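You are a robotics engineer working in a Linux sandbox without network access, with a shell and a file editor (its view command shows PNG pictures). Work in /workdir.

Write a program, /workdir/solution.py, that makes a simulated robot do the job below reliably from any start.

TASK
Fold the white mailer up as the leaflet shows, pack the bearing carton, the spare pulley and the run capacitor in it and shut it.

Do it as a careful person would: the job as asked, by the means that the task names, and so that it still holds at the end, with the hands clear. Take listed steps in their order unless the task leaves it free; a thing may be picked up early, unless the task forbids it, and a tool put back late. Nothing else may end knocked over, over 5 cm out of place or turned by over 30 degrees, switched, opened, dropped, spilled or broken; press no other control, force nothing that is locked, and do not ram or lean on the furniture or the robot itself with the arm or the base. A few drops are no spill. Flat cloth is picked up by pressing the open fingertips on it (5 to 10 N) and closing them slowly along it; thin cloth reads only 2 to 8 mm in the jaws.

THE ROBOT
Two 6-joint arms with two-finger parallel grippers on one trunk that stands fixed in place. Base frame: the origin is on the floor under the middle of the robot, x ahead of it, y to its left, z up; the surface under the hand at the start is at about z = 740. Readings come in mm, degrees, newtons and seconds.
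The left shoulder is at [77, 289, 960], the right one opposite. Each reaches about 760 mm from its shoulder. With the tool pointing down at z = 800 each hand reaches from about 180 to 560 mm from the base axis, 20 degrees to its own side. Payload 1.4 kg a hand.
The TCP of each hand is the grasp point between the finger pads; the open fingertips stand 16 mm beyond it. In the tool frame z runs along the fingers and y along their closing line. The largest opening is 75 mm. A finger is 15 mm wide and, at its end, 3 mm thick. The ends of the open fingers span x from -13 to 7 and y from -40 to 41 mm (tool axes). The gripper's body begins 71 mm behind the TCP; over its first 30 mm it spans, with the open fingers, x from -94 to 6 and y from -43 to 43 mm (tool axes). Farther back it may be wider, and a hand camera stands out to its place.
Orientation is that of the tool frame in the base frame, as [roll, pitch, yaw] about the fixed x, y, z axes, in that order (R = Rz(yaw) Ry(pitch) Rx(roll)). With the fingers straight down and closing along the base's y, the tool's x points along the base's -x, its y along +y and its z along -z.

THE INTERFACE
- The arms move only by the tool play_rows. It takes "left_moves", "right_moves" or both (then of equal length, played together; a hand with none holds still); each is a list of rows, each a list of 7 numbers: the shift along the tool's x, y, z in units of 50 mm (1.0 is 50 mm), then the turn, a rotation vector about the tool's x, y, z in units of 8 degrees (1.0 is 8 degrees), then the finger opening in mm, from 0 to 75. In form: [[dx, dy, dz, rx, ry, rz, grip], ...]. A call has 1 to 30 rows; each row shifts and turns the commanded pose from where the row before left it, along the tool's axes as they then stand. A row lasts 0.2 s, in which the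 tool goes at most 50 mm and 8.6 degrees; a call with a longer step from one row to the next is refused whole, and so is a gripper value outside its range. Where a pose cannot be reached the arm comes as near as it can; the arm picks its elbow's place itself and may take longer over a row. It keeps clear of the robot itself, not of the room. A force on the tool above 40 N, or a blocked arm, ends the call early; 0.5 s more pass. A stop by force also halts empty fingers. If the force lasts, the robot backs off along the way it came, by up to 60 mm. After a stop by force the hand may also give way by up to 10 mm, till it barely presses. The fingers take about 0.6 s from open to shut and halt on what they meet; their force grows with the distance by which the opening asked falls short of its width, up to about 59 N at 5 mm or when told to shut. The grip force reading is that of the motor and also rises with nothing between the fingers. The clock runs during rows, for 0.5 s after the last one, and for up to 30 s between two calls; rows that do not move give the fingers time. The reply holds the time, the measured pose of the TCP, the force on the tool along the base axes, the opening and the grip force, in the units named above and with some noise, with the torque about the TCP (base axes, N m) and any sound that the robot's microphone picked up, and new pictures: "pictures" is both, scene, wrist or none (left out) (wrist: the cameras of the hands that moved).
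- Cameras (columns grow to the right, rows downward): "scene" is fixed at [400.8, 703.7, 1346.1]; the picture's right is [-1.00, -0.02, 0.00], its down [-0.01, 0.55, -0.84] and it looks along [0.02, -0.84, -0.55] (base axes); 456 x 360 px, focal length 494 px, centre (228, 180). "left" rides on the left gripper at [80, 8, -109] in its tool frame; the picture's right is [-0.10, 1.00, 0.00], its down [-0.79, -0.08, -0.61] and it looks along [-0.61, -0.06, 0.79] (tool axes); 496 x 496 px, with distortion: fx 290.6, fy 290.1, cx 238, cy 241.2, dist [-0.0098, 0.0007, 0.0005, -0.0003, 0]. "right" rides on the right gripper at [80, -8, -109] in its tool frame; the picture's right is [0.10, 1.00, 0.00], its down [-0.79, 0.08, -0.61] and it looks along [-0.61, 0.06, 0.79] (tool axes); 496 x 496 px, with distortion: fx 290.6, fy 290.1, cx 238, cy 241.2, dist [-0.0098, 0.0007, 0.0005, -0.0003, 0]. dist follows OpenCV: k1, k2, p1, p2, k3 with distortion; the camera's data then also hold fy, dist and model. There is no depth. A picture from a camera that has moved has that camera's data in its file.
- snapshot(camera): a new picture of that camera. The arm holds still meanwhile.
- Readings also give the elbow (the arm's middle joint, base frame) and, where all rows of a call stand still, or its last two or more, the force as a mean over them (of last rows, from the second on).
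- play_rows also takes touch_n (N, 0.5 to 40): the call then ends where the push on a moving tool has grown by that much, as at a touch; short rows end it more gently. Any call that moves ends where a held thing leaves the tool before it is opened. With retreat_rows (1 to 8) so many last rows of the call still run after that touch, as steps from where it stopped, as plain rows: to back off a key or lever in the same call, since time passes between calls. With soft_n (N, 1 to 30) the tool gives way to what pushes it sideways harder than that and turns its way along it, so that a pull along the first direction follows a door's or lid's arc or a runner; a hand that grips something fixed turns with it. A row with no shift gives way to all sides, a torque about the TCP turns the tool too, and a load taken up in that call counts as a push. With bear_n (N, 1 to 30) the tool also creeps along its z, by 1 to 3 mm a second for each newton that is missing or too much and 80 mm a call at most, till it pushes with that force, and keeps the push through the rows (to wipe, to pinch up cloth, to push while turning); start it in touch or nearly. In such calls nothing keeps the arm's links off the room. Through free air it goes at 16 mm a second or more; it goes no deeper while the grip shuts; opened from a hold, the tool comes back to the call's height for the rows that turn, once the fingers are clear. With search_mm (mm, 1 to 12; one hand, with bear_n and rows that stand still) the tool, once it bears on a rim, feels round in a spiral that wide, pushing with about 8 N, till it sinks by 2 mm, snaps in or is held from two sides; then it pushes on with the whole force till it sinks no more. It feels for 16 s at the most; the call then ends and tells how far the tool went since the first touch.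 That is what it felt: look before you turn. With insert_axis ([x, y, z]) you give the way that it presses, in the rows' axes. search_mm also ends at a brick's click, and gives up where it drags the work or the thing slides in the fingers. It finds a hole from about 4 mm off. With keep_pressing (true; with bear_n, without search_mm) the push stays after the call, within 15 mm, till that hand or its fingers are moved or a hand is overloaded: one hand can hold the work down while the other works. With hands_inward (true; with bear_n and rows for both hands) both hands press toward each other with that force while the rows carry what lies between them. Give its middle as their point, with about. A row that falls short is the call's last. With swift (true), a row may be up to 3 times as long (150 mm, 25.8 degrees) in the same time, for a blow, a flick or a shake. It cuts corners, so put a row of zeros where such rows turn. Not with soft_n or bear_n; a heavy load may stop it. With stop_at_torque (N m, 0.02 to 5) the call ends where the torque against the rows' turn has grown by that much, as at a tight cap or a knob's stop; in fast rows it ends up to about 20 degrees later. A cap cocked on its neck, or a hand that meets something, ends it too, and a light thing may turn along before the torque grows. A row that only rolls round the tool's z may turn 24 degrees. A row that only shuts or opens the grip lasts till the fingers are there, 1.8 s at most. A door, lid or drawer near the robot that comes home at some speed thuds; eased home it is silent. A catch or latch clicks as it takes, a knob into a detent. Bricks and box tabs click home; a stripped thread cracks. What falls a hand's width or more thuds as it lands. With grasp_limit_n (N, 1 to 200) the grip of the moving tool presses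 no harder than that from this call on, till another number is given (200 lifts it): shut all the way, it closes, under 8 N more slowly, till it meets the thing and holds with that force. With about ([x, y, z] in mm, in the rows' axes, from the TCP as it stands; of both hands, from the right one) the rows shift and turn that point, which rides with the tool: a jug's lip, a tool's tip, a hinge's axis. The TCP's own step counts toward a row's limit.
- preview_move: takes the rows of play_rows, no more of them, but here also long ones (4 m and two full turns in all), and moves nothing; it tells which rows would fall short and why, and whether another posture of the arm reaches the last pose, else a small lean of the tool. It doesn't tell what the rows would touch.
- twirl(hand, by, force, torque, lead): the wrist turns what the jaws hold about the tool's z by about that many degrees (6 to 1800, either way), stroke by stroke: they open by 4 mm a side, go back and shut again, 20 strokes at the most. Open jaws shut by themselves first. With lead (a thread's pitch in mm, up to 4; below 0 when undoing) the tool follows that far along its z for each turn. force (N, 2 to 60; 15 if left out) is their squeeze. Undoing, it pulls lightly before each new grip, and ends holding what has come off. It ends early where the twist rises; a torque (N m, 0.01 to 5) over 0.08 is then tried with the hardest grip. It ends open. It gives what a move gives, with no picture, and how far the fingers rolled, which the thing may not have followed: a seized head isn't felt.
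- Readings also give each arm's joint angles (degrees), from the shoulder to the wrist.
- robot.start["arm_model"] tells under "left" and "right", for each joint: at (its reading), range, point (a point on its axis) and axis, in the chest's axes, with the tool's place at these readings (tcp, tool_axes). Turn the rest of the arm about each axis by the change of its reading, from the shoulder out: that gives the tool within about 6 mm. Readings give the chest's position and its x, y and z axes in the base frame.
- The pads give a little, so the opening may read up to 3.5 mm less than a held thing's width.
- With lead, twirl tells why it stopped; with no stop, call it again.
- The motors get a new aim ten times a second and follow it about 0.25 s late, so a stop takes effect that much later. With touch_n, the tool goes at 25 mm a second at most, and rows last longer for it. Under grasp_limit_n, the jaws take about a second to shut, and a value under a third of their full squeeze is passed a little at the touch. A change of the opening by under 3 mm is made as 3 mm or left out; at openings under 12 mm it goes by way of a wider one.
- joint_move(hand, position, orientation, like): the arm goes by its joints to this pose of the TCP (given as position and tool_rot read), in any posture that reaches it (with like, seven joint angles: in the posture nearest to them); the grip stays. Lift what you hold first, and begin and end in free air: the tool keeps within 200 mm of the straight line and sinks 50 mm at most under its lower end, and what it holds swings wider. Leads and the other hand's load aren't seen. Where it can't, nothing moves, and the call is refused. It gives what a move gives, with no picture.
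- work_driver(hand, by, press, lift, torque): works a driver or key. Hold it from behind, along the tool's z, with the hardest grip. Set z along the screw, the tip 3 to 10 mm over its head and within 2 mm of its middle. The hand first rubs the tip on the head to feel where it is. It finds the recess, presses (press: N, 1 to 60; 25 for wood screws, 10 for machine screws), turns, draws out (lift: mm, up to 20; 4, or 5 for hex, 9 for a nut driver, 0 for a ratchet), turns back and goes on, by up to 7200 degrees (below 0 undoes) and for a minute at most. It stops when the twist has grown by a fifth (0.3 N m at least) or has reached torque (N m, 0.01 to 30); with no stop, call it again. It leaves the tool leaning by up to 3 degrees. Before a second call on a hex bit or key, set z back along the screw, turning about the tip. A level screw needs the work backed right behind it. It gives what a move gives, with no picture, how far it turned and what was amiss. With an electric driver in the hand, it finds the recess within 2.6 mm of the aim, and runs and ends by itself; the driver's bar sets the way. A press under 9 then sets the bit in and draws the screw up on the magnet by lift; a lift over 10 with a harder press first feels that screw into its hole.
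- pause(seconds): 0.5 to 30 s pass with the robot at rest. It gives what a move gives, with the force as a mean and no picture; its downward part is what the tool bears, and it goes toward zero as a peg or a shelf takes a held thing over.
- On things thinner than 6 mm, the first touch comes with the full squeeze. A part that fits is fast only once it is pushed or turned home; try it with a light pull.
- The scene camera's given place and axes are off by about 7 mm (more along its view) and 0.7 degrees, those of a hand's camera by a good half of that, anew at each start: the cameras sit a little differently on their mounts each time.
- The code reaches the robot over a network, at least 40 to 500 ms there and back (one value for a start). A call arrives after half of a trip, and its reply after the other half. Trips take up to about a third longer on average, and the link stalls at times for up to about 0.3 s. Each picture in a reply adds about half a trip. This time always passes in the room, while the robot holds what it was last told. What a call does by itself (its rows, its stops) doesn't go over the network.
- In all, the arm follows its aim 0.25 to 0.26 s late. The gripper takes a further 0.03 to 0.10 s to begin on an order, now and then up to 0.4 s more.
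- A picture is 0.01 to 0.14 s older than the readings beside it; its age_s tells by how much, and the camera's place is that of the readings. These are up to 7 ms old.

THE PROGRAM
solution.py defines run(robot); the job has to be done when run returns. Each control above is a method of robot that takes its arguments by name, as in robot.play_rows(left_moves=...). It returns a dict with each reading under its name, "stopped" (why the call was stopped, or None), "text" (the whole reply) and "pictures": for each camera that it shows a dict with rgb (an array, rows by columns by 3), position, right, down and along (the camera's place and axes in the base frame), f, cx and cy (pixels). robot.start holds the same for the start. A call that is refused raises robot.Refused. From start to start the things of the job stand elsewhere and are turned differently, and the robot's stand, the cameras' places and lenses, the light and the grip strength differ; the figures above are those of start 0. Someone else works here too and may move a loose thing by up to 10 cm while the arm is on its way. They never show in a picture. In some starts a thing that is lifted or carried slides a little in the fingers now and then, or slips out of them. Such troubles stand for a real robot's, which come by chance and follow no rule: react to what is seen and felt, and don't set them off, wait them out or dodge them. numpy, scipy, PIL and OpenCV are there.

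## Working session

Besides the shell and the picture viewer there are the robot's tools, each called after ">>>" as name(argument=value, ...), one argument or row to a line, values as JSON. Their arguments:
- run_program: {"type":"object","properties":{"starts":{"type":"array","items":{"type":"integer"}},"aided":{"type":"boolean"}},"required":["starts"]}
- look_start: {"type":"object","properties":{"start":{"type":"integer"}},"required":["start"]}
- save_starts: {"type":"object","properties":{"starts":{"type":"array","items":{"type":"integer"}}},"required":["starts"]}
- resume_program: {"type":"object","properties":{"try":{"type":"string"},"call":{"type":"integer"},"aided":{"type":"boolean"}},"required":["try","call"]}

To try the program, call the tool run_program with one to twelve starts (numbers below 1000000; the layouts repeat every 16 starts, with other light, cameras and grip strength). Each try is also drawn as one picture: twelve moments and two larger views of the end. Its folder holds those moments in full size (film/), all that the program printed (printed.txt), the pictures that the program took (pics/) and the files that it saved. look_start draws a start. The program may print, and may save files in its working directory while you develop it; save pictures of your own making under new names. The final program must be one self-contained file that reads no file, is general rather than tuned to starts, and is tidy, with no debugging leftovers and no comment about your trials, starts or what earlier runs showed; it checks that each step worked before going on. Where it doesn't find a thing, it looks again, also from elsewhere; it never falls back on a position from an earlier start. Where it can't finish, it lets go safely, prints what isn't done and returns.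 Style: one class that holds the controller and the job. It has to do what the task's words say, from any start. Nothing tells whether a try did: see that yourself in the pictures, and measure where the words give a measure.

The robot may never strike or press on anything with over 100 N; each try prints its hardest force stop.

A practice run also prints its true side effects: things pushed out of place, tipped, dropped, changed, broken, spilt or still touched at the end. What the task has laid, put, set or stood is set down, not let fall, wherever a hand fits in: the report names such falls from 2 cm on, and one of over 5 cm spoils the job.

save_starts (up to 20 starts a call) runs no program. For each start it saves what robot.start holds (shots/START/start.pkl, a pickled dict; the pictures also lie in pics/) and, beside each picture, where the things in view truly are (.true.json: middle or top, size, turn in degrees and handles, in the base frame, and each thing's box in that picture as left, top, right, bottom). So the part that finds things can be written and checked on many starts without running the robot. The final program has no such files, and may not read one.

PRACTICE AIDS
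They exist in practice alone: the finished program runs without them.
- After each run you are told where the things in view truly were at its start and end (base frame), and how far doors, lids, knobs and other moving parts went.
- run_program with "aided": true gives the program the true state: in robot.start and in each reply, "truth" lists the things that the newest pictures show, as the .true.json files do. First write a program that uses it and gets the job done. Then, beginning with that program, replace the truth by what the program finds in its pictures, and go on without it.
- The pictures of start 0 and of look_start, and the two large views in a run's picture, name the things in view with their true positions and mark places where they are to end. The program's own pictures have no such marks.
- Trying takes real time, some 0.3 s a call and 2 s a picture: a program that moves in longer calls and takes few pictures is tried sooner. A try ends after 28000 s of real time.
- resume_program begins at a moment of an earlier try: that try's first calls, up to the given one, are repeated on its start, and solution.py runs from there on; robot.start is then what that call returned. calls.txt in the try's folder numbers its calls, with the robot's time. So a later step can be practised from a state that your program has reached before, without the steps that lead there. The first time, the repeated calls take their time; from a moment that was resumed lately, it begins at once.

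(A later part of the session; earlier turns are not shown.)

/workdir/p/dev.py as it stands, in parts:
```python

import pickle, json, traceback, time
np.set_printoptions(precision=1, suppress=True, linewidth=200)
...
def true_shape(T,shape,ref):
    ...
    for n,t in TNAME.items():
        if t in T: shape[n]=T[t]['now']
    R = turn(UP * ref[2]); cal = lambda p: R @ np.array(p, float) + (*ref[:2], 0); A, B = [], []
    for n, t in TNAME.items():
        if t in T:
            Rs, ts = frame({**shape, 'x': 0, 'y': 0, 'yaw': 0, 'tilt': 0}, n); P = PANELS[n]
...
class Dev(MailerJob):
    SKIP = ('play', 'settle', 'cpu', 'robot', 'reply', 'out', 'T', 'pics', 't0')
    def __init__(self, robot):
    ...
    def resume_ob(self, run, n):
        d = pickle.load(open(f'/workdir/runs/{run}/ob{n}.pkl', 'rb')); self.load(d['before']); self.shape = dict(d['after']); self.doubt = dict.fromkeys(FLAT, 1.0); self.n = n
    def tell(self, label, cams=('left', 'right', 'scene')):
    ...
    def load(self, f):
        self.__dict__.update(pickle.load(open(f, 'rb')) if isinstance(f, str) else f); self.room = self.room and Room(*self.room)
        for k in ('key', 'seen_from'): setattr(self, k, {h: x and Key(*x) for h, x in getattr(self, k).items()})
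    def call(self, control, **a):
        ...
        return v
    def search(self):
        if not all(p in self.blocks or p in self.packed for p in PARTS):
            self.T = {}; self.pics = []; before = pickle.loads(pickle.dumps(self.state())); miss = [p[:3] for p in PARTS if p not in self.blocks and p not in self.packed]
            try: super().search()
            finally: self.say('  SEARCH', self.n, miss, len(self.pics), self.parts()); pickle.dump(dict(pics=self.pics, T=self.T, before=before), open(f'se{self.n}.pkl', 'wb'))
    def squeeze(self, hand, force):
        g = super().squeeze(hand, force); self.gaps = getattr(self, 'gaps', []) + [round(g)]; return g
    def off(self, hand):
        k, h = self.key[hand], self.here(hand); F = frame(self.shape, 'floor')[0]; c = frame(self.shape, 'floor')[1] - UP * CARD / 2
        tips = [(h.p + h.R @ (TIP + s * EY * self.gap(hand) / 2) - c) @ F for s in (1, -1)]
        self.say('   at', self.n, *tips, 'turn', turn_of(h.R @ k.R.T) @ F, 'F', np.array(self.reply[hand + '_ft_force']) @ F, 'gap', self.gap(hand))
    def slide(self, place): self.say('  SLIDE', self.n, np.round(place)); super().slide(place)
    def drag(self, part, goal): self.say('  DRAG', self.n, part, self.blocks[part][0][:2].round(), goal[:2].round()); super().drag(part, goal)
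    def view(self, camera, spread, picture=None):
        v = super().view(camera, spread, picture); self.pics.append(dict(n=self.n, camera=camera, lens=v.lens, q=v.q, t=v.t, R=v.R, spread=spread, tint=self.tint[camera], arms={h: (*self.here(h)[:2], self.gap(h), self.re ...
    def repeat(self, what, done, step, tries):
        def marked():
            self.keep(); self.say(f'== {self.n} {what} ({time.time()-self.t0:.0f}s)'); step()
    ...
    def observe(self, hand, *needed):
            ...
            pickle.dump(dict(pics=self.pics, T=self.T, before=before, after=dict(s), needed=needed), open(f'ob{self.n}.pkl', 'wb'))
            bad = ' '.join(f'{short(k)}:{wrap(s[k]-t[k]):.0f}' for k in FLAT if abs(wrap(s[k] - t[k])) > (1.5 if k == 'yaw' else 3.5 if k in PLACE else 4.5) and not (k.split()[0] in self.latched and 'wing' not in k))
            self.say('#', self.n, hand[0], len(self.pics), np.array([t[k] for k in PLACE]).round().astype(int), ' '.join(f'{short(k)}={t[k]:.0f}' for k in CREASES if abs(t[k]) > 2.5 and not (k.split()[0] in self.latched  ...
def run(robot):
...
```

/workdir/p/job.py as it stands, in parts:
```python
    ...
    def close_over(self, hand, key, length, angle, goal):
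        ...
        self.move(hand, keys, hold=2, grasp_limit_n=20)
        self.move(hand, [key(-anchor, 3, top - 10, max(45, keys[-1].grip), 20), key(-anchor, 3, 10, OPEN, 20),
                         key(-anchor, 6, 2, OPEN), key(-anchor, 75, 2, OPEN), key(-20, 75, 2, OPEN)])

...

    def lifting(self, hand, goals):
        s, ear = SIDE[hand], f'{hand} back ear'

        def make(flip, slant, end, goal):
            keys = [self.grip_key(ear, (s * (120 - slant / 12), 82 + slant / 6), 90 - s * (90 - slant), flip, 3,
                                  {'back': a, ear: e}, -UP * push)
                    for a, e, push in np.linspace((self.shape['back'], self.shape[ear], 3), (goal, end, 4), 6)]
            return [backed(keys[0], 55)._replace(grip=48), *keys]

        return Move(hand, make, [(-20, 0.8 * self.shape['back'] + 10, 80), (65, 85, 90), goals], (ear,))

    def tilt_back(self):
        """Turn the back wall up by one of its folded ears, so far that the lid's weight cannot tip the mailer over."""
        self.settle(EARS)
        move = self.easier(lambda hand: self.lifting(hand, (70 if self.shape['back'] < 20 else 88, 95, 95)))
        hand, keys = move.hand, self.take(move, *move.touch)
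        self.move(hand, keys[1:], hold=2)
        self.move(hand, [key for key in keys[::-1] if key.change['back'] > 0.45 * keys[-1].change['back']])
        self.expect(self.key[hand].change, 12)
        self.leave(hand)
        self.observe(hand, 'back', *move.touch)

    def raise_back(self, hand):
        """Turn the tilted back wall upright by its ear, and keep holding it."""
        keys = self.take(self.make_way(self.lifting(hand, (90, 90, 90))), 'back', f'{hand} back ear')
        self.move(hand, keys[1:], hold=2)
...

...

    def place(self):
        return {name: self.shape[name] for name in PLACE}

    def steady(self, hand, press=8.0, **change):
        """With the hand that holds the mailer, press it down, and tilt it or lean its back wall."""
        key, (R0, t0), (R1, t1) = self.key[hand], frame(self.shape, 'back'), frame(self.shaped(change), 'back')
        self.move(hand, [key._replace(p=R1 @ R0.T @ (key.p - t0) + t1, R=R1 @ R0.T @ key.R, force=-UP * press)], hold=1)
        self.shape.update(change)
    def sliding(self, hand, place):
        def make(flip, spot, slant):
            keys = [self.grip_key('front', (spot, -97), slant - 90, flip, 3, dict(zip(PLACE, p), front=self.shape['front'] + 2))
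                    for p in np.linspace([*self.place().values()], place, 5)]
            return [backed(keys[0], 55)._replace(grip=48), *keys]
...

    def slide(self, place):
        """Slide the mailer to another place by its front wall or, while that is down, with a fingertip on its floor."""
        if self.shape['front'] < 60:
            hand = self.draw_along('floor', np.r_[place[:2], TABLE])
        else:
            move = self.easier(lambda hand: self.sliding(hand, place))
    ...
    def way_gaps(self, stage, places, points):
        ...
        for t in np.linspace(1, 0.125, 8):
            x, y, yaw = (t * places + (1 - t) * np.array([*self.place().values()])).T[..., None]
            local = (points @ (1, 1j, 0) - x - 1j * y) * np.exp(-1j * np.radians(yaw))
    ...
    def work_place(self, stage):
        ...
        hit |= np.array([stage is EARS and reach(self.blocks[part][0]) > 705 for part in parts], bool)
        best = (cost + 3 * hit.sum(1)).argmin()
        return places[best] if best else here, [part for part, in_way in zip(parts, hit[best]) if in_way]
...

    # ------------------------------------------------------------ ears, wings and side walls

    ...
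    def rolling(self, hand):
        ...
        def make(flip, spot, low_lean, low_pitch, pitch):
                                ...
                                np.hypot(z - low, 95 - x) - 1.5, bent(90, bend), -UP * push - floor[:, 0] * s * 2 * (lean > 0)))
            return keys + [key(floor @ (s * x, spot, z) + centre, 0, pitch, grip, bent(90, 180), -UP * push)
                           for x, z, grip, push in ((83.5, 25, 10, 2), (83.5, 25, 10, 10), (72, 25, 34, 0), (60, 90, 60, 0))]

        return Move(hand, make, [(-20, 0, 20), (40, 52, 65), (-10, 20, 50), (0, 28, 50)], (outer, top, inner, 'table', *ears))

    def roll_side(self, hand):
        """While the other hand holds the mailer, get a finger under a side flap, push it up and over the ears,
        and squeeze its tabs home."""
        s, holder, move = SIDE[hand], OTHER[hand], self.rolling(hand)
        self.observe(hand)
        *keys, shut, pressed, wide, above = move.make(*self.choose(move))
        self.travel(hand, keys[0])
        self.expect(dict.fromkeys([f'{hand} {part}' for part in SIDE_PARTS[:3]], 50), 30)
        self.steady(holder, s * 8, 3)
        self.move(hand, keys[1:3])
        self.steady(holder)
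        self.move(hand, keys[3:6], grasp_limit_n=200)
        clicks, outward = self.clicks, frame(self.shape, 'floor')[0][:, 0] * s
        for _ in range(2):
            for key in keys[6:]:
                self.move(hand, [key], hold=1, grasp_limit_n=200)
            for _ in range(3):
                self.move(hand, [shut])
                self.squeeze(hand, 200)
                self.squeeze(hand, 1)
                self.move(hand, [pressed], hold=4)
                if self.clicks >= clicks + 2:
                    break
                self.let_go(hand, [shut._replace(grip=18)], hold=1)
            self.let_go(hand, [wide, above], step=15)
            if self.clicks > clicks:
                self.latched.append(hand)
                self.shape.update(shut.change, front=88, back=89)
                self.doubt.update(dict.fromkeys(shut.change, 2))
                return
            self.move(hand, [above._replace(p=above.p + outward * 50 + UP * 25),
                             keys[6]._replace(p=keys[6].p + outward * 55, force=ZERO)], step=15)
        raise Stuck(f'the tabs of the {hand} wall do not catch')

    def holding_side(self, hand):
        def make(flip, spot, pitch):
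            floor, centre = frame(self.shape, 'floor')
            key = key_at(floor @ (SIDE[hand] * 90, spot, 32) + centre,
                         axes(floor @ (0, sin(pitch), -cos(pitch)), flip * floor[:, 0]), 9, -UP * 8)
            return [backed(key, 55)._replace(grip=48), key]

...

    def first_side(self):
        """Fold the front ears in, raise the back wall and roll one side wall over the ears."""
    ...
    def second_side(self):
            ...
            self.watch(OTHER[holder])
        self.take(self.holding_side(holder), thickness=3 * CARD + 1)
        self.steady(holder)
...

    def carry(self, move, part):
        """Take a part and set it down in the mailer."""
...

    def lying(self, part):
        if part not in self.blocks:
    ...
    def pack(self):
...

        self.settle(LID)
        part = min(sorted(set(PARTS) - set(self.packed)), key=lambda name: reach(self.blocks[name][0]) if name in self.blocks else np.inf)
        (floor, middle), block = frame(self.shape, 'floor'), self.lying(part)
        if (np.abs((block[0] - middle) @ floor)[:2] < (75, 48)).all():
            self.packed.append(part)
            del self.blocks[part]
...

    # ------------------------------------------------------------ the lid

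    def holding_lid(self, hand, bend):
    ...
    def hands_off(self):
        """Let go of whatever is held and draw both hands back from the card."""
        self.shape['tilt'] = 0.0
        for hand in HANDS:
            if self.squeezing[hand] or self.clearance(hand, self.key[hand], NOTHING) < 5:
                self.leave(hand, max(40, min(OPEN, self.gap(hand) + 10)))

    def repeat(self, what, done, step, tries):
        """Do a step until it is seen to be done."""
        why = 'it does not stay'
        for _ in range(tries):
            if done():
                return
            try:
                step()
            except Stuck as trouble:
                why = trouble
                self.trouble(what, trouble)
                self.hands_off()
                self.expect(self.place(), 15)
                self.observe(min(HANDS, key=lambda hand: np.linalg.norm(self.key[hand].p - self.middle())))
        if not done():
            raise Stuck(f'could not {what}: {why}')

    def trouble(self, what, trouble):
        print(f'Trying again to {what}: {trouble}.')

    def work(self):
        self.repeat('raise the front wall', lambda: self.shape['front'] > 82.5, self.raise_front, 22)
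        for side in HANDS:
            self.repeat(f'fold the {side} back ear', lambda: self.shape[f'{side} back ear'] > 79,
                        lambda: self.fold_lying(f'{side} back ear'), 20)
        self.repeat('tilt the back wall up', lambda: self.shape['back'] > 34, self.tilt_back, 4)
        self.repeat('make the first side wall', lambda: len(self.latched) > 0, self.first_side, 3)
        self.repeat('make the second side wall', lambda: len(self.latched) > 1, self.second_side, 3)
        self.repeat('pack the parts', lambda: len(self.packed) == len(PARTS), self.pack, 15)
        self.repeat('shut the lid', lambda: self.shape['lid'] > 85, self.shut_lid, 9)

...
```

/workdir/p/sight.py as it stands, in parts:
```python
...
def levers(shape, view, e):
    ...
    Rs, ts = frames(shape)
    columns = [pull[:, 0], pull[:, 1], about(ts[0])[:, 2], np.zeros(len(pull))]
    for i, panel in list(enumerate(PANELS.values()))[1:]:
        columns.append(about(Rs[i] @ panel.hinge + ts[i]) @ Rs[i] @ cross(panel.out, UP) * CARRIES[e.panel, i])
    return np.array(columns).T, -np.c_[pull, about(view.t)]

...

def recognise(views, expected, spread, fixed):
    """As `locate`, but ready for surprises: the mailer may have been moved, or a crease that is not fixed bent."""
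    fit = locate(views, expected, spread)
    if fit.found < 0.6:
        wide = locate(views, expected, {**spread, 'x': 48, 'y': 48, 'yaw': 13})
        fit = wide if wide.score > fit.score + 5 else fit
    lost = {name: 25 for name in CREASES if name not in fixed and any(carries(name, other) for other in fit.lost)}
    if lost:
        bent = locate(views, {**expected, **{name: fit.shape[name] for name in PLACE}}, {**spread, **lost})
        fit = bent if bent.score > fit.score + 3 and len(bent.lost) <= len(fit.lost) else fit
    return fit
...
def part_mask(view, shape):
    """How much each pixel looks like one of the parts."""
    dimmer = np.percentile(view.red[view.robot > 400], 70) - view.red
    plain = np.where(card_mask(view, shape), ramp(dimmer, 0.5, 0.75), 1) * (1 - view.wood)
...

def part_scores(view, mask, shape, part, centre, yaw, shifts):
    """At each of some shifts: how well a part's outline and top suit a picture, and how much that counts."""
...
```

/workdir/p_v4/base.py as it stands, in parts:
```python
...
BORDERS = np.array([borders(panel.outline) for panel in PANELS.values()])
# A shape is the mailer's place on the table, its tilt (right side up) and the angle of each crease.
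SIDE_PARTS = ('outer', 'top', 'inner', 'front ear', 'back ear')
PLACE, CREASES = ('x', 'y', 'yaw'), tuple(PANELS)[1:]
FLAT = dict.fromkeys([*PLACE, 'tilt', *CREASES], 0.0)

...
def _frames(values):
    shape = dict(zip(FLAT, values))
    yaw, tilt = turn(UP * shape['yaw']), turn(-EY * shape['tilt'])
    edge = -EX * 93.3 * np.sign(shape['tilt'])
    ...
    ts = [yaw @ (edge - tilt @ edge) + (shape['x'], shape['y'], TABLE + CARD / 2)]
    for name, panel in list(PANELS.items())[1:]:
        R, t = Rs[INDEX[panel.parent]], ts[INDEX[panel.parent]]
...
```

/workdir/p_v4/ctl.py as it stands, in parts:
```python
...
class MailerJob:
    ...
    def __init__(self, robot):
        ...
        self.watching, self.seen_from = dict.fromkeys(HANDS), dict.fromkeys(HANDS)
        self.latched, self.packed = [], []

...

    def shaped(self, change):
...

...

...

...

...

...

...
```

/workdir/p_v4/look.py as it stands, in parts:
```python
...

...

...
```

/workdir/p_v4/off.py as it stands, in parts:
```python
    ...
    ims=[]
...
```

```bash
cd /workdir; python3 - <<'E'
def sub(f, old, new, n=1):
    s=open(f).read(); assert old in s, (f, old[:60]); open(f,'w').write(s.replace(old,new) if n==0 else s.replace(old,new,n))
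def span(f, a, b, new):
    s=open(f).read(); i=s.index(a); j=s.index(b,i); open(f,'w').write(s[:i]+new+s[j:])
B,S,C,L,J,D=(f'p/{n}.py' for n in ('base','sight','ctl','look','job','dev'))
# ---- tipped state
sub(B,"# A shape is the mailer's place on the table, its tilt (right side up) and the angle of each crease.",
"# A shape is the mailer's place on the table, its tilt (right side up), whether it has tipped onto its back (0 or 1)\n# and the angle of each crease.")
sub(B,"[*PLACE, 'tilt', *CREASES]","[*PLACE, 'tilt', 'tipped', *CREASES]")
span(B,"    yaw, tilt = turn(UP * shape['yaw'])","    for name, panel in list(PANELS.items())[1:]:",
"""    yaw, tilt, tip = turn(UP * shape['yaw']), turn(-EY * shape['tilt']), turn(-EX * shape['back'] * shape['tipped'])
    side, back = -EX * 93.3 * np.sign(shape['tilt']), PANELS['back'].hinge
    Rs = [yaw @ tilt @ tip]
    ts = [yaw @ (side - tilt @ side + back - tip @ back) + (shape['x'], shape['y'], TABLE + CARD / 2)]
""")
span(S,"    columns = [pull[:, 0]","    return np.array(columns)",
"""    columns = [pull[:, 0], pull[:, 1], about(ts[0])[:, 2], *np.zeros((2, len(pull)))]
    for i, (name, panel) in list(enumerate(PANELS.items()))[1:]:
        moved = CARRIES[e.panel, i] - shape['tipped'] * (name == 'back')
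        columns.append(about(Rs[i] @ panel.hinge + ts[i]) @ Rs[i] @ cross(panel.out, UP) * moved)
""")
span(S,"def recognise(","    if fit.found < 0.6:",
'''def recognise(views, expected, spread, fixed):
    """As `locate`, but ready for surprises: the mailer may have tipped or been moved, or a crease that is not fixed bent."""
    fit = locate(views, expected, spread)
    if 12 < expected['back'] < 55 and (fit.lost or fit.found < 0.7):
        other = {**expected, 'tipped': 1 - expected['tipped']}
        fit, expected = max((fit, expected), (locate(views, other, spread), other), key=lambda pair: pair[0].score)
''')
sub(S,"bent.score > fit.score + 3 and","bent.score > fit.score + 5 and")
# ---- in-box mask
span(S,"    dimmer = np.percentile(view.red","def part_scores",
'''    free, on_card = view.robot > 400, card_mask(view, shape) > 0
    bright = np.percentile(view.red[free], 70)
    card = np.clip(np.median(np.r_[view.red[free & on_card], bright]), bright - 0.4, bright)
    plain = np.where(on_card, ramp(card - view.red, 0.5, 0.75), 1) * (1 - view.wood)
    return np.maximum(plain, ramp(np.where(on_card, card, bright) - view.red, 1.0, 1.3))


''')
# ---- ctl
sub(C,"        self.latched, self.packed = [], []","        self.latched, self.packed, self.cramped = [], [], []")
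sub(C,"""        return q, min((q - JOINT_LOW).min(), (JOINT_HIGH - q).min(), stretch / 2, (q[2] + 68) / 2)""",
"""        aimed = chain(hand, q)
        body = block_gaps((aimed.p + aimed.R @ CAMERA)[None], *PLANK)[0] - 34
        return q, min((q - JOINT_LOW).min(), (JOINT_HIGH - q).min(), stretch / 2, (q[2] + 68) / 2, body / 2)""")
span(C,"    def play(self","    def move(self",
'''    def play(self, hand, path, again=0, **options):
        """Follow a path, going on `again` times after a stop.  Returns False where a force or the arm's reach ended it."""
        rows, heads = self.rows(hand, path)
        self.watching[hand] = None
        for first in range(0, len(rows), 30):
            part = heads[first:first + 30]
            self.call('play_rows', **{f'{hand}_moves': rows[first:first + 30]}, **options)
            self.key[hand], self.command[hand] = path[part[-1][0]], part[-1][1:]
            text = self.reply['text']
            if self.reply['stopped'] or 'out of reach' in text:
                self.recover(hand)
                row = re.search(r'(?:in|can:) row (\\d+)', text)
                again -= 0.2 if 'left the tool' in text else 1
                if not row or again <= -1:
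                    return False
                return self.play(hand, path[part[min(int(row[1]), len(part)) - 1][0]:], again, **options)
        return True

''')
sub(C,"""        return self.move(hand, keys, **options)

    # ----""","""        return self.move(hand, keys, again=2, **options)

    # ----""")
sub(C,"""        if best[1] < 0:
            raise""","""        if best[1] < 0:
            if set(move.touch) & set(CREASES):
                self.cramped.append((move, self.spot()))
            raise""")
sub(C,"    def shaped(self, change):",'''    def place(self):
        return {name: self.shape[name] for name in PLACE}

    def spot(self):
        return np.array([self.shape[name] for name in PLACE])

    def shaped(self, change):''')
sub(J,'''    def place(self):
        return {name: self.shape[name] for name in PLACE}

''','')
s=open(J).read().replace("np.array([*self.place().values()])","self.spot()").replace("[*self.place().values()]","self.spot()"); open(J,'w').write(s)
sub(C,"JOINT_LOW + (60, 30, 12, 4, 4, 4), JOINT_HIGH - (60, 4, 4, 4, 4, 4))","JOINT_LOW + (60, 30, 12, 6, 20, 6), JOINT_HIGH - (60, 6, 6, 6, 20, 6))")
# ---- observe
span(L,"        for attempt, (pitch, side) in enumerate","            if fit.found > 0.42",
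'''        for attempt, (pitch, side) in enumerate([(30, 0), (20, 35 * SIDE[hand]), (20, -30 * SIDE[hand]), (0, 0)]):
            fit = recognise(views, self.shape, spread, fixed)
            known = all(fit.doubt[name] < {'yaw': 0.8}.get(name, 3.2) and name not in fit.lost for name in (*PLACE, *needed))
            surprising = any(abs(fit.shape[name] - self.shape[name]) > 2.5 * spread[name] + 4 for name in (*PLACE, *CREASES))
            known &= attempt > 1 or not (surprising or fit.found < 0.55 or fit.shape['tipped'] != self.shape['tipped'])
''')
sub(L,"""            if attempt < 3:
                self.go_look(hand, self.middle() + UP * 30, pitch, side)
                views = [self.view(hand, (0.6, 0.15)), *views[:3]]
""","""            if attempt < 3:
                self.go_look(hand, self.middle() + UP * 30, pitch, side, 0, 330 if fit.found > 0.55 else 420)
                views = [self.view(hand, (0.6, 0.15)), *views[:3]]
""")
sub(L,"""            self.go_look(hand, target, self.random.uniform(20, 35), self.random.uniform(-15, 15), 0, 400)
            self.follow_parts([self.view(hand, (1, 0.2)), self.view('scene', (2.5, 0.4))])
""","""            self.go_look(hand, target, self.random.uniform(20, 35), self.random.uniform(-15, 15), 0, 400)
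            self.follow_parts([self.view(hand, (1, 0.2)), self.view('scene', (2.5, 0.4))])
""")
span(L,"    def search(self):","    def find_blank",
'''    def search(self):
        """Look over the table and into the mailer for the parts whose places are not known."""
        room = self.room
        looks = [(room.origin + room.R @ (x, room.front + y, 0), 27) for x, y in ((-270, 230), (-430, 300), (150, 150))]
        for target, pitch in (looks[0], (self.on('floor', ZERO), 0), *looks[1:]):
            if all(part in self.blocks or part in self.packed for part in PARTS):
                return
            self.follow_parts(self.look_over(target, pitch + self.random.uniform(-7, 7), self.random.uniform(-15, 15)))

    def look_over(self, target, pitch, side):
        """Pictures of a place on the table, from the nearer hand and from the fixed camera."""
        hand = min(HANDS, key=lambda hand: np.linalg.norm(target - SHOULDER[hand]))
        self.watch(OTHER[hand])
        self.go_look(hand, target, pitch, side, 0, 330 + 2.5 * pitch)
        return [self.view(hand, (1, 0.2)), self.view('scene', (2.5, 0.4))]

''')
# ---- job: folding
sub(J,"""        self.move(hand, [key(-anchor, 3, top - 10, max(45, keys[-1].grip), 20), key(-anchor, 3, 10, OPEN, 20),
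                         key(-anchor, 6, 2, OPEN)""","""        self.let_go(hand, [key(-anchor, 3, top - 10, max(45, keys[-1].grip), 20), key(-anchor, 3, 10, OPEN, 20),
                           key(-anchor, 6, 2, OPEN)""")
span(J,"    def lifting(self","    def raise_back",
'''    def lifting(self, hand, goals):
        s, ear = SIDE[hand], f'{hand} back ear'

        def make(flip, slant, end, goal):
            start = self.shape['back'] * (1 - self.shape['tipped']), self.shape[ear], 3
            keys = [self.grip_key(ear, (s * (120 - slant / 12), 82 + slant / 6), 90 - s * (90 - slant), flip, 3,
                                  {'back': a, ear: e, 'tipped': 0}, -UP * push)
                    for a, e, push in np.linspace(start, (goal, end, 4), 7)]
            return [backed(keys[0], 55)._replace(grip=48, change={}), *keys]

        return Move(hand, make, [(-20, 0.8 * self.shape['back'] + 10, 80), (76, 86, 90), goals], (ear,))

    def tilt_back(self):
        """Turn the back wall up by one of its folded ears, so far that the lid's weight does not tip the mailer over."""
        self.settle(EARS)
        move = self.easier(lambda hand: self.lifting(hand, (70 if self.shape['back'] < 20 else 88, 95, 95)))
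        hand, keys = move.hand, self.take(move, *move.touch)
        self.move(hand, keys[1:], hold=2)
        self.move(hand, [key for key in keys[::-1] if key.change['back'] > 0.45 * keys[-1].change['back']], again=2)
        self.expect({**keys[-1].change, 'back': 40}, 12)
        self.leave(hand)
        self.expect({'back': 36, **self.place()}, 14)
        self.observe(hand, 'back', *move.touch)

''')
span(J,"    def slide(self, place):","        else:",
'''    def slide(self, place):
        """Slide the mailer to another place by its front wall or, while that is down, with a fingertip on its floor."""
        if self.shape['front'] < 60:
            hand = self.draw_along(self.easier(lambda hand: self.dragging(hand, 'floor', np.r_[place[:2], TABLE + CARD])))
''')
span(J,"        best = (cost + 3 * hit.sum(1)).argmin()","    # ------------------------------------------------------------ ears",
'''        cost += 3 * hit.sum(1)

        def shun(place):
            cost[np.linalg.norm((places - place) * (1, 1, 2.5), axis=1) < 20] += 15

        for _, place in self.cramped:
            shun(place)
        for _ in range(25):
            place, in_way = places[cost.argmin()], [part for part, hits in zip(parts, hit[cost.argmin()]) if hits]
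            if self.suits(place, in_way):
                break
            shun(place)
        return place, in_way

    def suits(self, place, cleared):
        """Whether the moves that have lacked room would have it at a place, once some parts are out of the way."""
        shape, blocks = self.shape, self.blocks
        self.shape, self.blocks = self.shaped(dict(zip(PLACE, place))), {name: blocks[name] for name in blocks if name not in cleared}
        roomy = all(self.plan(move, 45)[1] > 2 for move, _ in self.cramped[-2:])
        self.shape, self.blocks = shape, blocks
        return roomy

    def settle(self, stage):
        """See to it that the mailer lies level where the hands can do a stage of the work, with no part in their way."""
        for _ in range(8):
            self.search()
            place, parts = self.work_place(stage)
            spots = {part: self.free_spots(part, stage, place) for part in parts}
            movable = [part for part in parts if len(spots[part])]
            if self.shape['tipped'] and self.shape['back'] > 27:
                self.level()
            elif movable:
                part = min(movable, key=lambda part: reach(self.blocks[part][0]))
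                self.drag(part, spots[part][0])
            elif np.allclose(place, self.spot()):
                return
            else:
                self.slide(place)

    def level(self):
        """Bring a mailer that has tipped onto its back down again, with a fingertip on a side flap."""
        def build(hand):
            return self.dragging(hand, f'{hand} outer', self.on(f'{hand} outer', (SIDE[hand] * 125, 0, CARD / 2), {'tipped': 0}))

        hand = self.draw_along(self.easier(build))
        self.expect({**self.place(), 'tipped': 0}, 12)
        self.observe(hand)

''')
# ---- rolling
sub(J,"""            return keys + [key(floor @ (s * x, spot, z) + centre, 0, pitch, grip, bent(90, 180), -UP * push)
                           for x, z, grip, push in ((83.5, 25, 10, 2), (83.5, 25, 10, 10), (72, 25, 34, 0), (60, 90, 60, 0))]
""","""            keys += [key(floor @ (s * x, spot, z) + centre, 0, pitch, grip, bent(90, 180), -UP * push)
                     for x, z, grip, push in ((83.5, 25, 10, 2), (83.5, 25, 10, 10), (72, 25, 34, 0), (60, 90, 60, 0))]
            return keys + [key(floor @ (s * 72, spot, z) + centre, 55, low_pitch, 0, bent(90, 180), -UP * push)
                           for z, push in ((88, 0), (63, 13))]
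""")
span(J,"    def roll_side(self","    def holding_side",
'''    def roll_side(self, hand):
        """While the other hand holds the mailer, get a finger under a side flap, and push it up and over the ears.

        The first time, the back wall leans back meanwhile, so that the flap does not jam under the edge of its ear.
        """
        s, holder, move = SIDE[hand], OTHER[hand], self.rolling(hand)
        self.observe(hand)
        keys, upright = move.make(*self.choose(move)), self.shape['back']
        self.travel(hand, keys[0])
        self.expect(dict.fromkeys([f'{hand} {part}' for part in SIDE_PARTS[:3]], 50), 30)
        self.steady(holder, 3, tilt=s * 8, back=upright - 6 * (not self.latched))
        self.move(hand, keys[1:3], again=1)
        self.steady(holder, tilt=0.0)
        self.move(hand, keys[3:6], step=5, grasp_limit_n=200)
        outward = frame(self.shape, 'floor')[0][:, 0] * s
        for _ in range(3):
            for i, key in enumerate(keys[6:12]):
                self.move(hand, [key], hold=1, grasp_limit_n=200)
                if i == 1 and self.shape['back'] != upright:
                    self.steady(holder, back=upright)
            self.seat_tabs(hand, *keys[12:])
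            if self.clicks:
                self.latched.append(hand)
                self.clicks = 0
                self.shape.update(keys[-1].change, front=88, back=89)
                self.doubt.update(dict.fromkeys(keys[-1].change, 2))
                return
            self.move(hand, [keys[-2]._replace(p=keys[-2].p + outward * 50),
                             keys[6]._replace(p=keys[6].p + outward * 55, force=ZERO)], step=15)
        raise Stuck(f'the tabs of the {hand} wall do not catch')

    def seat_tabs(self, hand, shut, pressed, wide, above, over, on_top):
        """Squeeze a rolled side wall, stroke it down and press on its top, which makes its tabs click into the floor."""
        for _ in range(2):
            self.move(hand, [shut])
            if self.squeeze(hand, 200) < 5.5:
                self.let_go(hand, [wide, above], step=15)
                raise Stuck(f'the {hand} flap did not roll over')
            self.squeeze(hand, 1)
            self.move(hand, [pressed], hold=4)
            if self.clicks > 1:
                break
            self.let_go(hand, [shut._replace(grip=18)], hold=1)
        self.let_go(hand, [wide, above, over], step=15, grasp_limit_n=200)
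        self.move(hand, [on_top], hold=2)
        self.let_go(hand, [over], step=15)

''')
span(J,"    def first_side(self","        self.take(self.holding_side(holder)",
'''    def open_ears(self):
        """The sides on which the front ear still stands out over a flat flap."""
        return [side for side in HANDS if self.shape[f'{side} front ear'] < 73 and self.shape[f'{side} outer'] < 25]

    def first_side(self):
        """Fold a front ear in; once both are, raise the back wall and roll one side wall over the ears."""
        self.settle(WALLS)
        for side in self.open_ears():
            return self.fold_round(side, f'{side} front ear')
        holder = 'right' if self.shape['y'] < 0 else 'left'
        self.raise_back(holder)
        self.roll_side(OTHER[holder])

    def second_side(self):
        """Hold the mailer by its finished side wall and roll the other one."""
        holder = self.latched[0]
        if not self.squeezing[OTHER[holder]]:
            self.settle(WALLS)
            for side in self.open_ears():
                return self.fold_round(side, f'{side} front ear')
            self.watch(OTHER[holder])
''')
# ---- packing
span(J,"    def carry(self","    def lying(self",
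'''    def pick_up(self, move, part):
        """Shut the jaws on a part at a move's second waypoint; returns the move's waypoints."""
        hover, pick, *keys = move.make(*self.approach(move))
        self.expect({}, 0)
        self.move(move.hand, [backed(pick, 10, 25), pick], step=12, hold=1)
        if abs(self.squeeze(move.hand, 30) - 2 * PARTS[part].half[0] + 1.5) > 4.5:
            self.let_go(move.hand, [pick, pick, hover], step=15)
            raise Stuck(f'the {part} was not caught')
        return hover, pick, *keys

    def carry(self, move, part):
        """Take a part and set it down in the mailer."""
        hand, width = move.hand, 2 * PARTS[part].half[0]
        hover, pick, lifted, over, _, put = self.pick_up(move, part)
        self.move(hand, [lifted._replace(grip=width)], step=15)
        del self.blocks[part]
        try:
            if self.gap(hand) > width - 8:
                self.travel(hand, over._replace(grip=width))
        except Stuck:
            self.move(hand, [lifted, pick._replace(grip=width)])
            self.let_go(hand, [pick, pick, hover], step=15)
            raise
        if self.gap(hand) < width - 8:
            self.let_go(hand, [self.key[hand]._replace(grip=OPEN)], step=15)
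            raise Stuck(f'the {part} slipped out')
        self.move(hand, [put], hold=2)
        if self.gap(hand) > width - 8:
            self.packed.append(part)
        self.let_go(hand, [put._replace(force=ZERO)] * 3 + [over], step=12)
        self.observe(hand)

    def dragging(self, hand, thing, goal):
        """Drawing the middle of a part's or a panel's top to a point."""
        def make(flip, roll, far, near):
            if thing in PANELS:
                top = self.on(thing, (*PANELS[thing].outline.mean(0), CARD / 2))
            else:
                top = self.lying(thing)[0] + UP * PARTS[thing].half[2]
            shift, keys = goal - top, []
            for t in np.linspace(0, 1, 4):
                ahead = unit((top + shift * t - SHOULDER[hand]) * (1, 1, 0))
                lean = far + (near - far) * t
                tool = axes(ahead * sin(lean) - UP * cos(lean), cross(UP, ahead)) @ turn(UP * roll)
                corner = TIP - EX * 10 * np.clip(tool[2, 0] * 4, -1, 1)
                pull = unit(shift) * (1, 1, 0)
                keys.append(key_at(top + shift * t + pull * 8 + UP, tool, 0, -UP * 5 + pull * 2 * (t > 0), corner))
            return [backed(keys[0], 20, 40)._replace(grip=30), *keys, backed(keys[-1], 20, 40)._replace(grip=30)]

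        return Move(hand, make, [(-55, 0, 55), (0, 22, 31), (0, 22, 31)], (thing, 'table'), (1,))

    def draw_along(self, move):
        """Draw a thing along the table with the fingertips pressed on its top; returns the hand that did."""
        hand, keys = move.hand, move.make(*self.approach(move))
        self.expect({}, 0)
        self.move(hand, [backed(keys[1], 0, 8), keys[1]], hold=1)
        start = self.here(hand).p - keys[1].p
        self.move(hand, keys[2:-1], hold=1)
        lag = (keys[-2].p + start - self.here(hand).p) * (1, 1, 0)
        if 6 < np.linalg.norm(lag) < 45:
            self.move(hand, [keys[-2]._replace(p=keys[-2].p + lag)], hold=1)
        self.let_go(hand, [backed(keys[-2]), keys[-1]], step=15)
        return hand

    def fetching(self, hand, part, goal):
        """Taking a far part by its near end, with the fingers leaning, and pulling it to a point."""
        model = PARTS[part]

        def make(flip, pitch, twist, short):
            centre, R, _ = self.lying(part)
            across = R @ turn(UP * (flip + twist)) @ EX
            pick = self.part_key(centre - UP * model.half[2] + cross(UP, across) * short, across, pitch, OPEN)
            put = pick._replace(p=pick.p + (goal - centre) * (1, 1, 0))
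            return [backed(pick, 40, 45), pick, backed(put, 0, 2)._replace(grip=2 * model.half[0]), put, backed(put, 40, 45)]

        ranges = [(0, 35, 52), (-24, 0, 24), (0, 0, 7 if model.round else model.body[1] - 3)]
        return Move(hand, make, ranges, (part, 'table'), model.turns)

    def drag(self, part, goal):
        """Move a part along the table: with a fingertip where that reaches it, else between the jaws."""
        _, room, move = self.easiest(lambda hand: self.dragging(hand, part, goal + UP * PARTS[part].half[2]))
        if room > 3:
            self.draw_along(self.make_way(move))
        else:
            move = self.easier(lambda hand: self.fetching(hand, part, goal))
            _, _, pulled, put, last = self.pick_up(move, part)
            self.move(move.hand, [pulled], hold=1)
            self.let_go(move.hand, [put, put, last], step=15)
        self.blocks[part] = goal, *self.blocks[part][1:]
        self.observe(move.hand)

''')
sub(J,"""        self.settle(LID)
        for side in HANDS[::-1]:
            self.repeat(f'fold the {side} wing', lambda: self.shape[f'{side} wing'] > 86,
                        lambda: self.fold_round(side, f'{side} wing'), 3)
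""","""        self.settle(LID)
        for side in HANDS[::-1]:
            if self.shape[f'{side} wing'] < 86:
                return self.fold_round(side, f'{side} wing')
""")
sub(J,"""        self.shape['tilt'] = 0.0
        for hand in HANDS:
            if self.squeezing[hand] or self.clearance(hand, self.key[hand], NOTHING) < 5:
                self.leave(hand, max(40, min(OPEN, self.gap(hand) + 10)))
""","""        for hand in HANDS:
            if self.squeezing[hand] or self.clearance(hand, self.key[hand], NOTHING) < 5:
                self.leave(hand, max(40, min(OPEN, self.gap(hand) + 10)))
        self.shape['tilt'] = 0.0
        if not self.latched and self.shape['back'] > 60:
            self.expect({'back': 50}, 18)
""")
span(J,"    def repeat(self","    def trouble(self",
'''    def repeat(self, what, done, step, tries):
        """Do a step until it is seen to be done; after any trouble, let go and look afresh."""
        why, self.cramped, unsure = 'it does not stay', [], False
        for _ in range(tries):
            try:
                if unsure:
                    self.look_afresh()
                    unsure = False
                if done():
                    return
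                step()
            except Stuck as trouble:
                why, unsure = trouble, True
                self.trouble(what, trouble)
        if not done():
            raise Stuck(f'could not {what}: {why}')

    def look_afresh(self):
        self.hands_off()
        self.expect(self.place(), 15)
        hand = min(HANDS, key=lambda hand: np.linalg.norm(self.key[hand].p - self.middle()))
        self.watch(OTHER[hand])
        self.go_look(hand, self.middle() + UP * 30, self.random.uniform(15, 40), self.random.uniform(-25, 25), 0, 380)
        self.observe(hand)

''')
sub(J,"self.shape['back'] > 34, self.tilt_back, 4)","self.shape['back'] > 34 and not self.shape['tipped'], self.tilt_back, 7)")
sub(J,"self.first_side, 3)","self.first_side, 11)"); sub(J,"self.second_side, 3)","self.second_side, 7)"); sub(J,"self.shut_lid, 9)","self.shut_lid, 15)")
sub(J,"        self.repeat('pack the parts', lambda: len(self.packed) == len(PARTS), self.pack, 15)","        self.repeat('pack the parts', lambda: len(self.packed) == len(PARTS) and self.all_inside(), self.pack, 18)")
sub(J,"""    # ------------------------------------------------------------ the lid
""",'''    def all_inside(self):
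        """Look into the mailer from above.  A part that is not seen in it, but is on the table, counts as not packed."""
        views = self.look_over(self.on('floor', ZERO), 0, 0)
        seen = find_parts(views, self.shape, self.room, PARTS)
        hidden = [part for part in PARTS if part not in seen or not self.inside(seen[part][0])]
        self.packed = [part for part in PARTS if part not in hidden]
        self.search()
        for part in hidden:
            if part not in self.blocks or self.inside(self.blocks[part][0]):
                self.blocks.pop(part, None)
                self.packed.append(part)
        return len(self.packed) == len(PARTS)

    def inside(self, point):
        floor, middle = frame(self.shape, 'floor')
        return (np.abs((point - middle) @ floor)[:2] < (75, 48)).all()

    # ------------------------------------------------------------ the lid
''')
sub(J,"""        (floor, middle), block = frame(self.shape, 'floor'), self.lying(part)
        if (np.abs((block[0] - middle) @ floor)[:2] < (75, 48)).all():
""","""        block = self.lying(part)
        if self.inside(block[0]):
""")
# ---- dev
sub(D,"        for k in ('key', 'seen_from'): setattr","        self.shape = {**FLAT, **self.shape}; self.doubt = {**FLAT, **self.doubt}; self.cramped = []\n        for k in ('key', 'seen_from'): setattr")
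sub(D,"self.shape = dict(d['after'])","self.shape = {**FLAT, **d['after']}")
sub(D,"SKIP = ('play',","SKIP = ('cramped', 'play',")
sub(D,"        if t in T: shape[n]=T[t]['now']\n","        if t in T: shape[n]=T[t]['now']\n    zs=[T[t]['pivot'][2] for t in ('front wall','left outer wall','right outer wall') if t in T]\n    if zs: shape['tipped']=float(min(zs)>756)\n")
sub(D,"(1.5 if k == 'yaw' else","(0.5 if k == 'tipped' else 1.5 if k == 'yaw' else")
sub(D,"for k in CREASES if abs(t[k]) > 2.5 and not (k.split()[0] in self.latched and 'wing' not in k)), '!! '","for k in CREASES if abs(t[k]) > 2.5 and not (k.split()[0] in self.latched and 'wing' not in k)) + ' TIPPED' * int(t['tipped']), '!! '")
sub(D,"    def squeeze(self",'''    def look_over(self, *a):
        n = len(self.pics); v = super().look_over(*a)
        if sys._getframe(1).f_code.co_name == 'all_inside':
            pickle.dump(dict(pics=self.pics[n:], T=self.T, before=self.state()), open(f'in{self.n}.pkl', 'wb')); self.say('  INSIDE', self.n, {p[:3]: round(x[2], 2) for p, x in find_parts(v, self.shape, self.room, PARTS).items()})
        return v
    def squeeze(self''')
sub(D,"import pickle, json,","import sys, pickle, json,")
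sub('p/off.py',"def play(s,hand,path,**o)","def play(s,hand,path,again=0,**o)")
sub('p/off.py',"'carry':sys","'pick_up':2*PARTS[sys._getframe(1).f_locals.get('part','spare pulley')].half[0]-1.5,'seat_tabs':9,'carry':sys")
sub('p/off.py',"if name=='tilt_back': change['back']=0.59*sys._getframe(1).f_locals['keys'][-1].change['back']-12","if name=='tilt_back': change['back']=0.59*sys._getframe(1).f_locals['keys'][-1].change['back']-14")
sub('p/off.py',"    def search(s): pass","    def search(s): pass\n    def all_inside(s): s.look_over(s.on('floor',ZERO),0,0); return True\n    def view(s,*a): return None\n    def look_over(s,*a): return MailerJob.look_over(s,*a)")
sub('p/off.py',"s.notes.append(f'TROUBLE {what}: {t}'); raise Stuck(str(t))","s.notes.append(f'TROUBLE {what}: {t}')")
sub('p/off.py',"        if best[1]<1 and not s.quiet: s.why(move,best[2])\n","        if best[1]<1 and not s.quiet: s.why(move,best[2])\n        if best[1]<0 and name!='go_look':\n            if set(move.touch)&set(CREASES): s.cramped.append((move,s.spot()))\n            raise Stuck('no room '+name)\n")
E
sed -i "s/sh=dict(B\['shape'\]); t=true_shape(D\['T'\],D\['after'\]/sh={**FLAT,**B['shape']}; B['doubt']={**FLAT,**B['doubt']}; t=true_shape(D['T'],D['after']/" w/t10.py
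cat w/dryall.py; cat > w/t8.py <<'E'
exec(open('/workdir/p/off.py').read())
for n in (354,370,382,389,394,403,407,415,334,345):
    D=pickle.load(open(f'/workdir/runs/054_start4/ob{n}.pkl','rb')); B=D['before']; t=true_shape(D['T'],D['after'],B['ref'])
    for tip in (0,1):
        sh={**t,'tipped':tip,'back':t['back']+4,'x':t['x']+4}; spread={n:.01 if n in('tilt','tipped') else 7 if n in 'xy' else 2.4 for n in FLAT}
        fit=recognise([view_of(p) for p in D['pics'][:2]],sh,spread,[]); print(n,t['tipped'],round(t['back']),'->',fit.shape['tipped'],round(fit.found,2),{short(k):round(fit.shape[k]-t[k]) for k in FLAT if abs(fit.shape[k]-t[k])>3.5})
E
python3 w/t8.py
```

```text
exec(open('/workdir/p/off.py').read())
from multiprocessing import Pool
def one(k):
    c=Off(k,True,'r' in sys.argv[2:]); c0=Off(k,True,False); end='ok'
    try: c.work()
    except Stuck as e: end='STUCK '+str(e)
    print(k,end,c.n,' '.join(c.notes),'|',' '.join(f'{n}{r}' for n,r in c.rooms if r<3),flush=True)
    return plan_view(c0,c.plans[:2],str(k),extra=c.arrows)
with Pool(2) as p: mosaic(p.map(one,eval(sys.argv[1]),1),4)
354 1.0 33 -> 1.0 0.69 {'back': -10, 'lid': 17, 'tuck': -11, 'lw': 6, 'rbe': 4, 'ro': 4, 'rt': -4, 'rw': 18}
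354 1.0 33 -> 1.0 0.69 {'back': -10, 'lid': 17, 'tuck': -11, 'lw': 6, 'rbe': 4, 'ro': 4, 'rt': -4, 'rw': 18}
370 1.0 33 -> 1.0 0.79 {}
370 1.0 33 -> 1.0 0.79 {}
382 1.0 32 -> 1.0 0.86 {}
382 1.0 32 -> 1.0 0.86 {}
389 0.0 31 -> 0.0 0.73 {'rw': -33}
389 0.0 31 -> 0.0 0.73 {'rw': -33}
394 1.0 31 -> 1.0 0.56 {'x': 8, 'front': -38, 'lid': 6, 'lfe': -15}
394 1.0 31 -> 1.0 0.56 {'x': 8, 'front': -38, 'lid': 6, 'lfe': -15}
403 1.0 31 -> 1.0 0.9 {'lid': 4}
403 1.0 31 -> 1.0 0.9 {'lid': 4}
407 1.0 31 -> 1.0 0.87 {}
407 1.0 31 -> 1.0 0.87 {}
415 0.0 38 -> 0.0 0.82 {'rfe': -12}
415 0.0 38 -> 0.0 0.82 {'rfe': -12}
334 0.0 0 -> 0.0 0.83 {}
334 0.0 0 -> 1.0 0.84 {}
345 0.0 33 -> 0.0 0.78 {}
345 0.0 33 -> 0.0 0.78 {}
```

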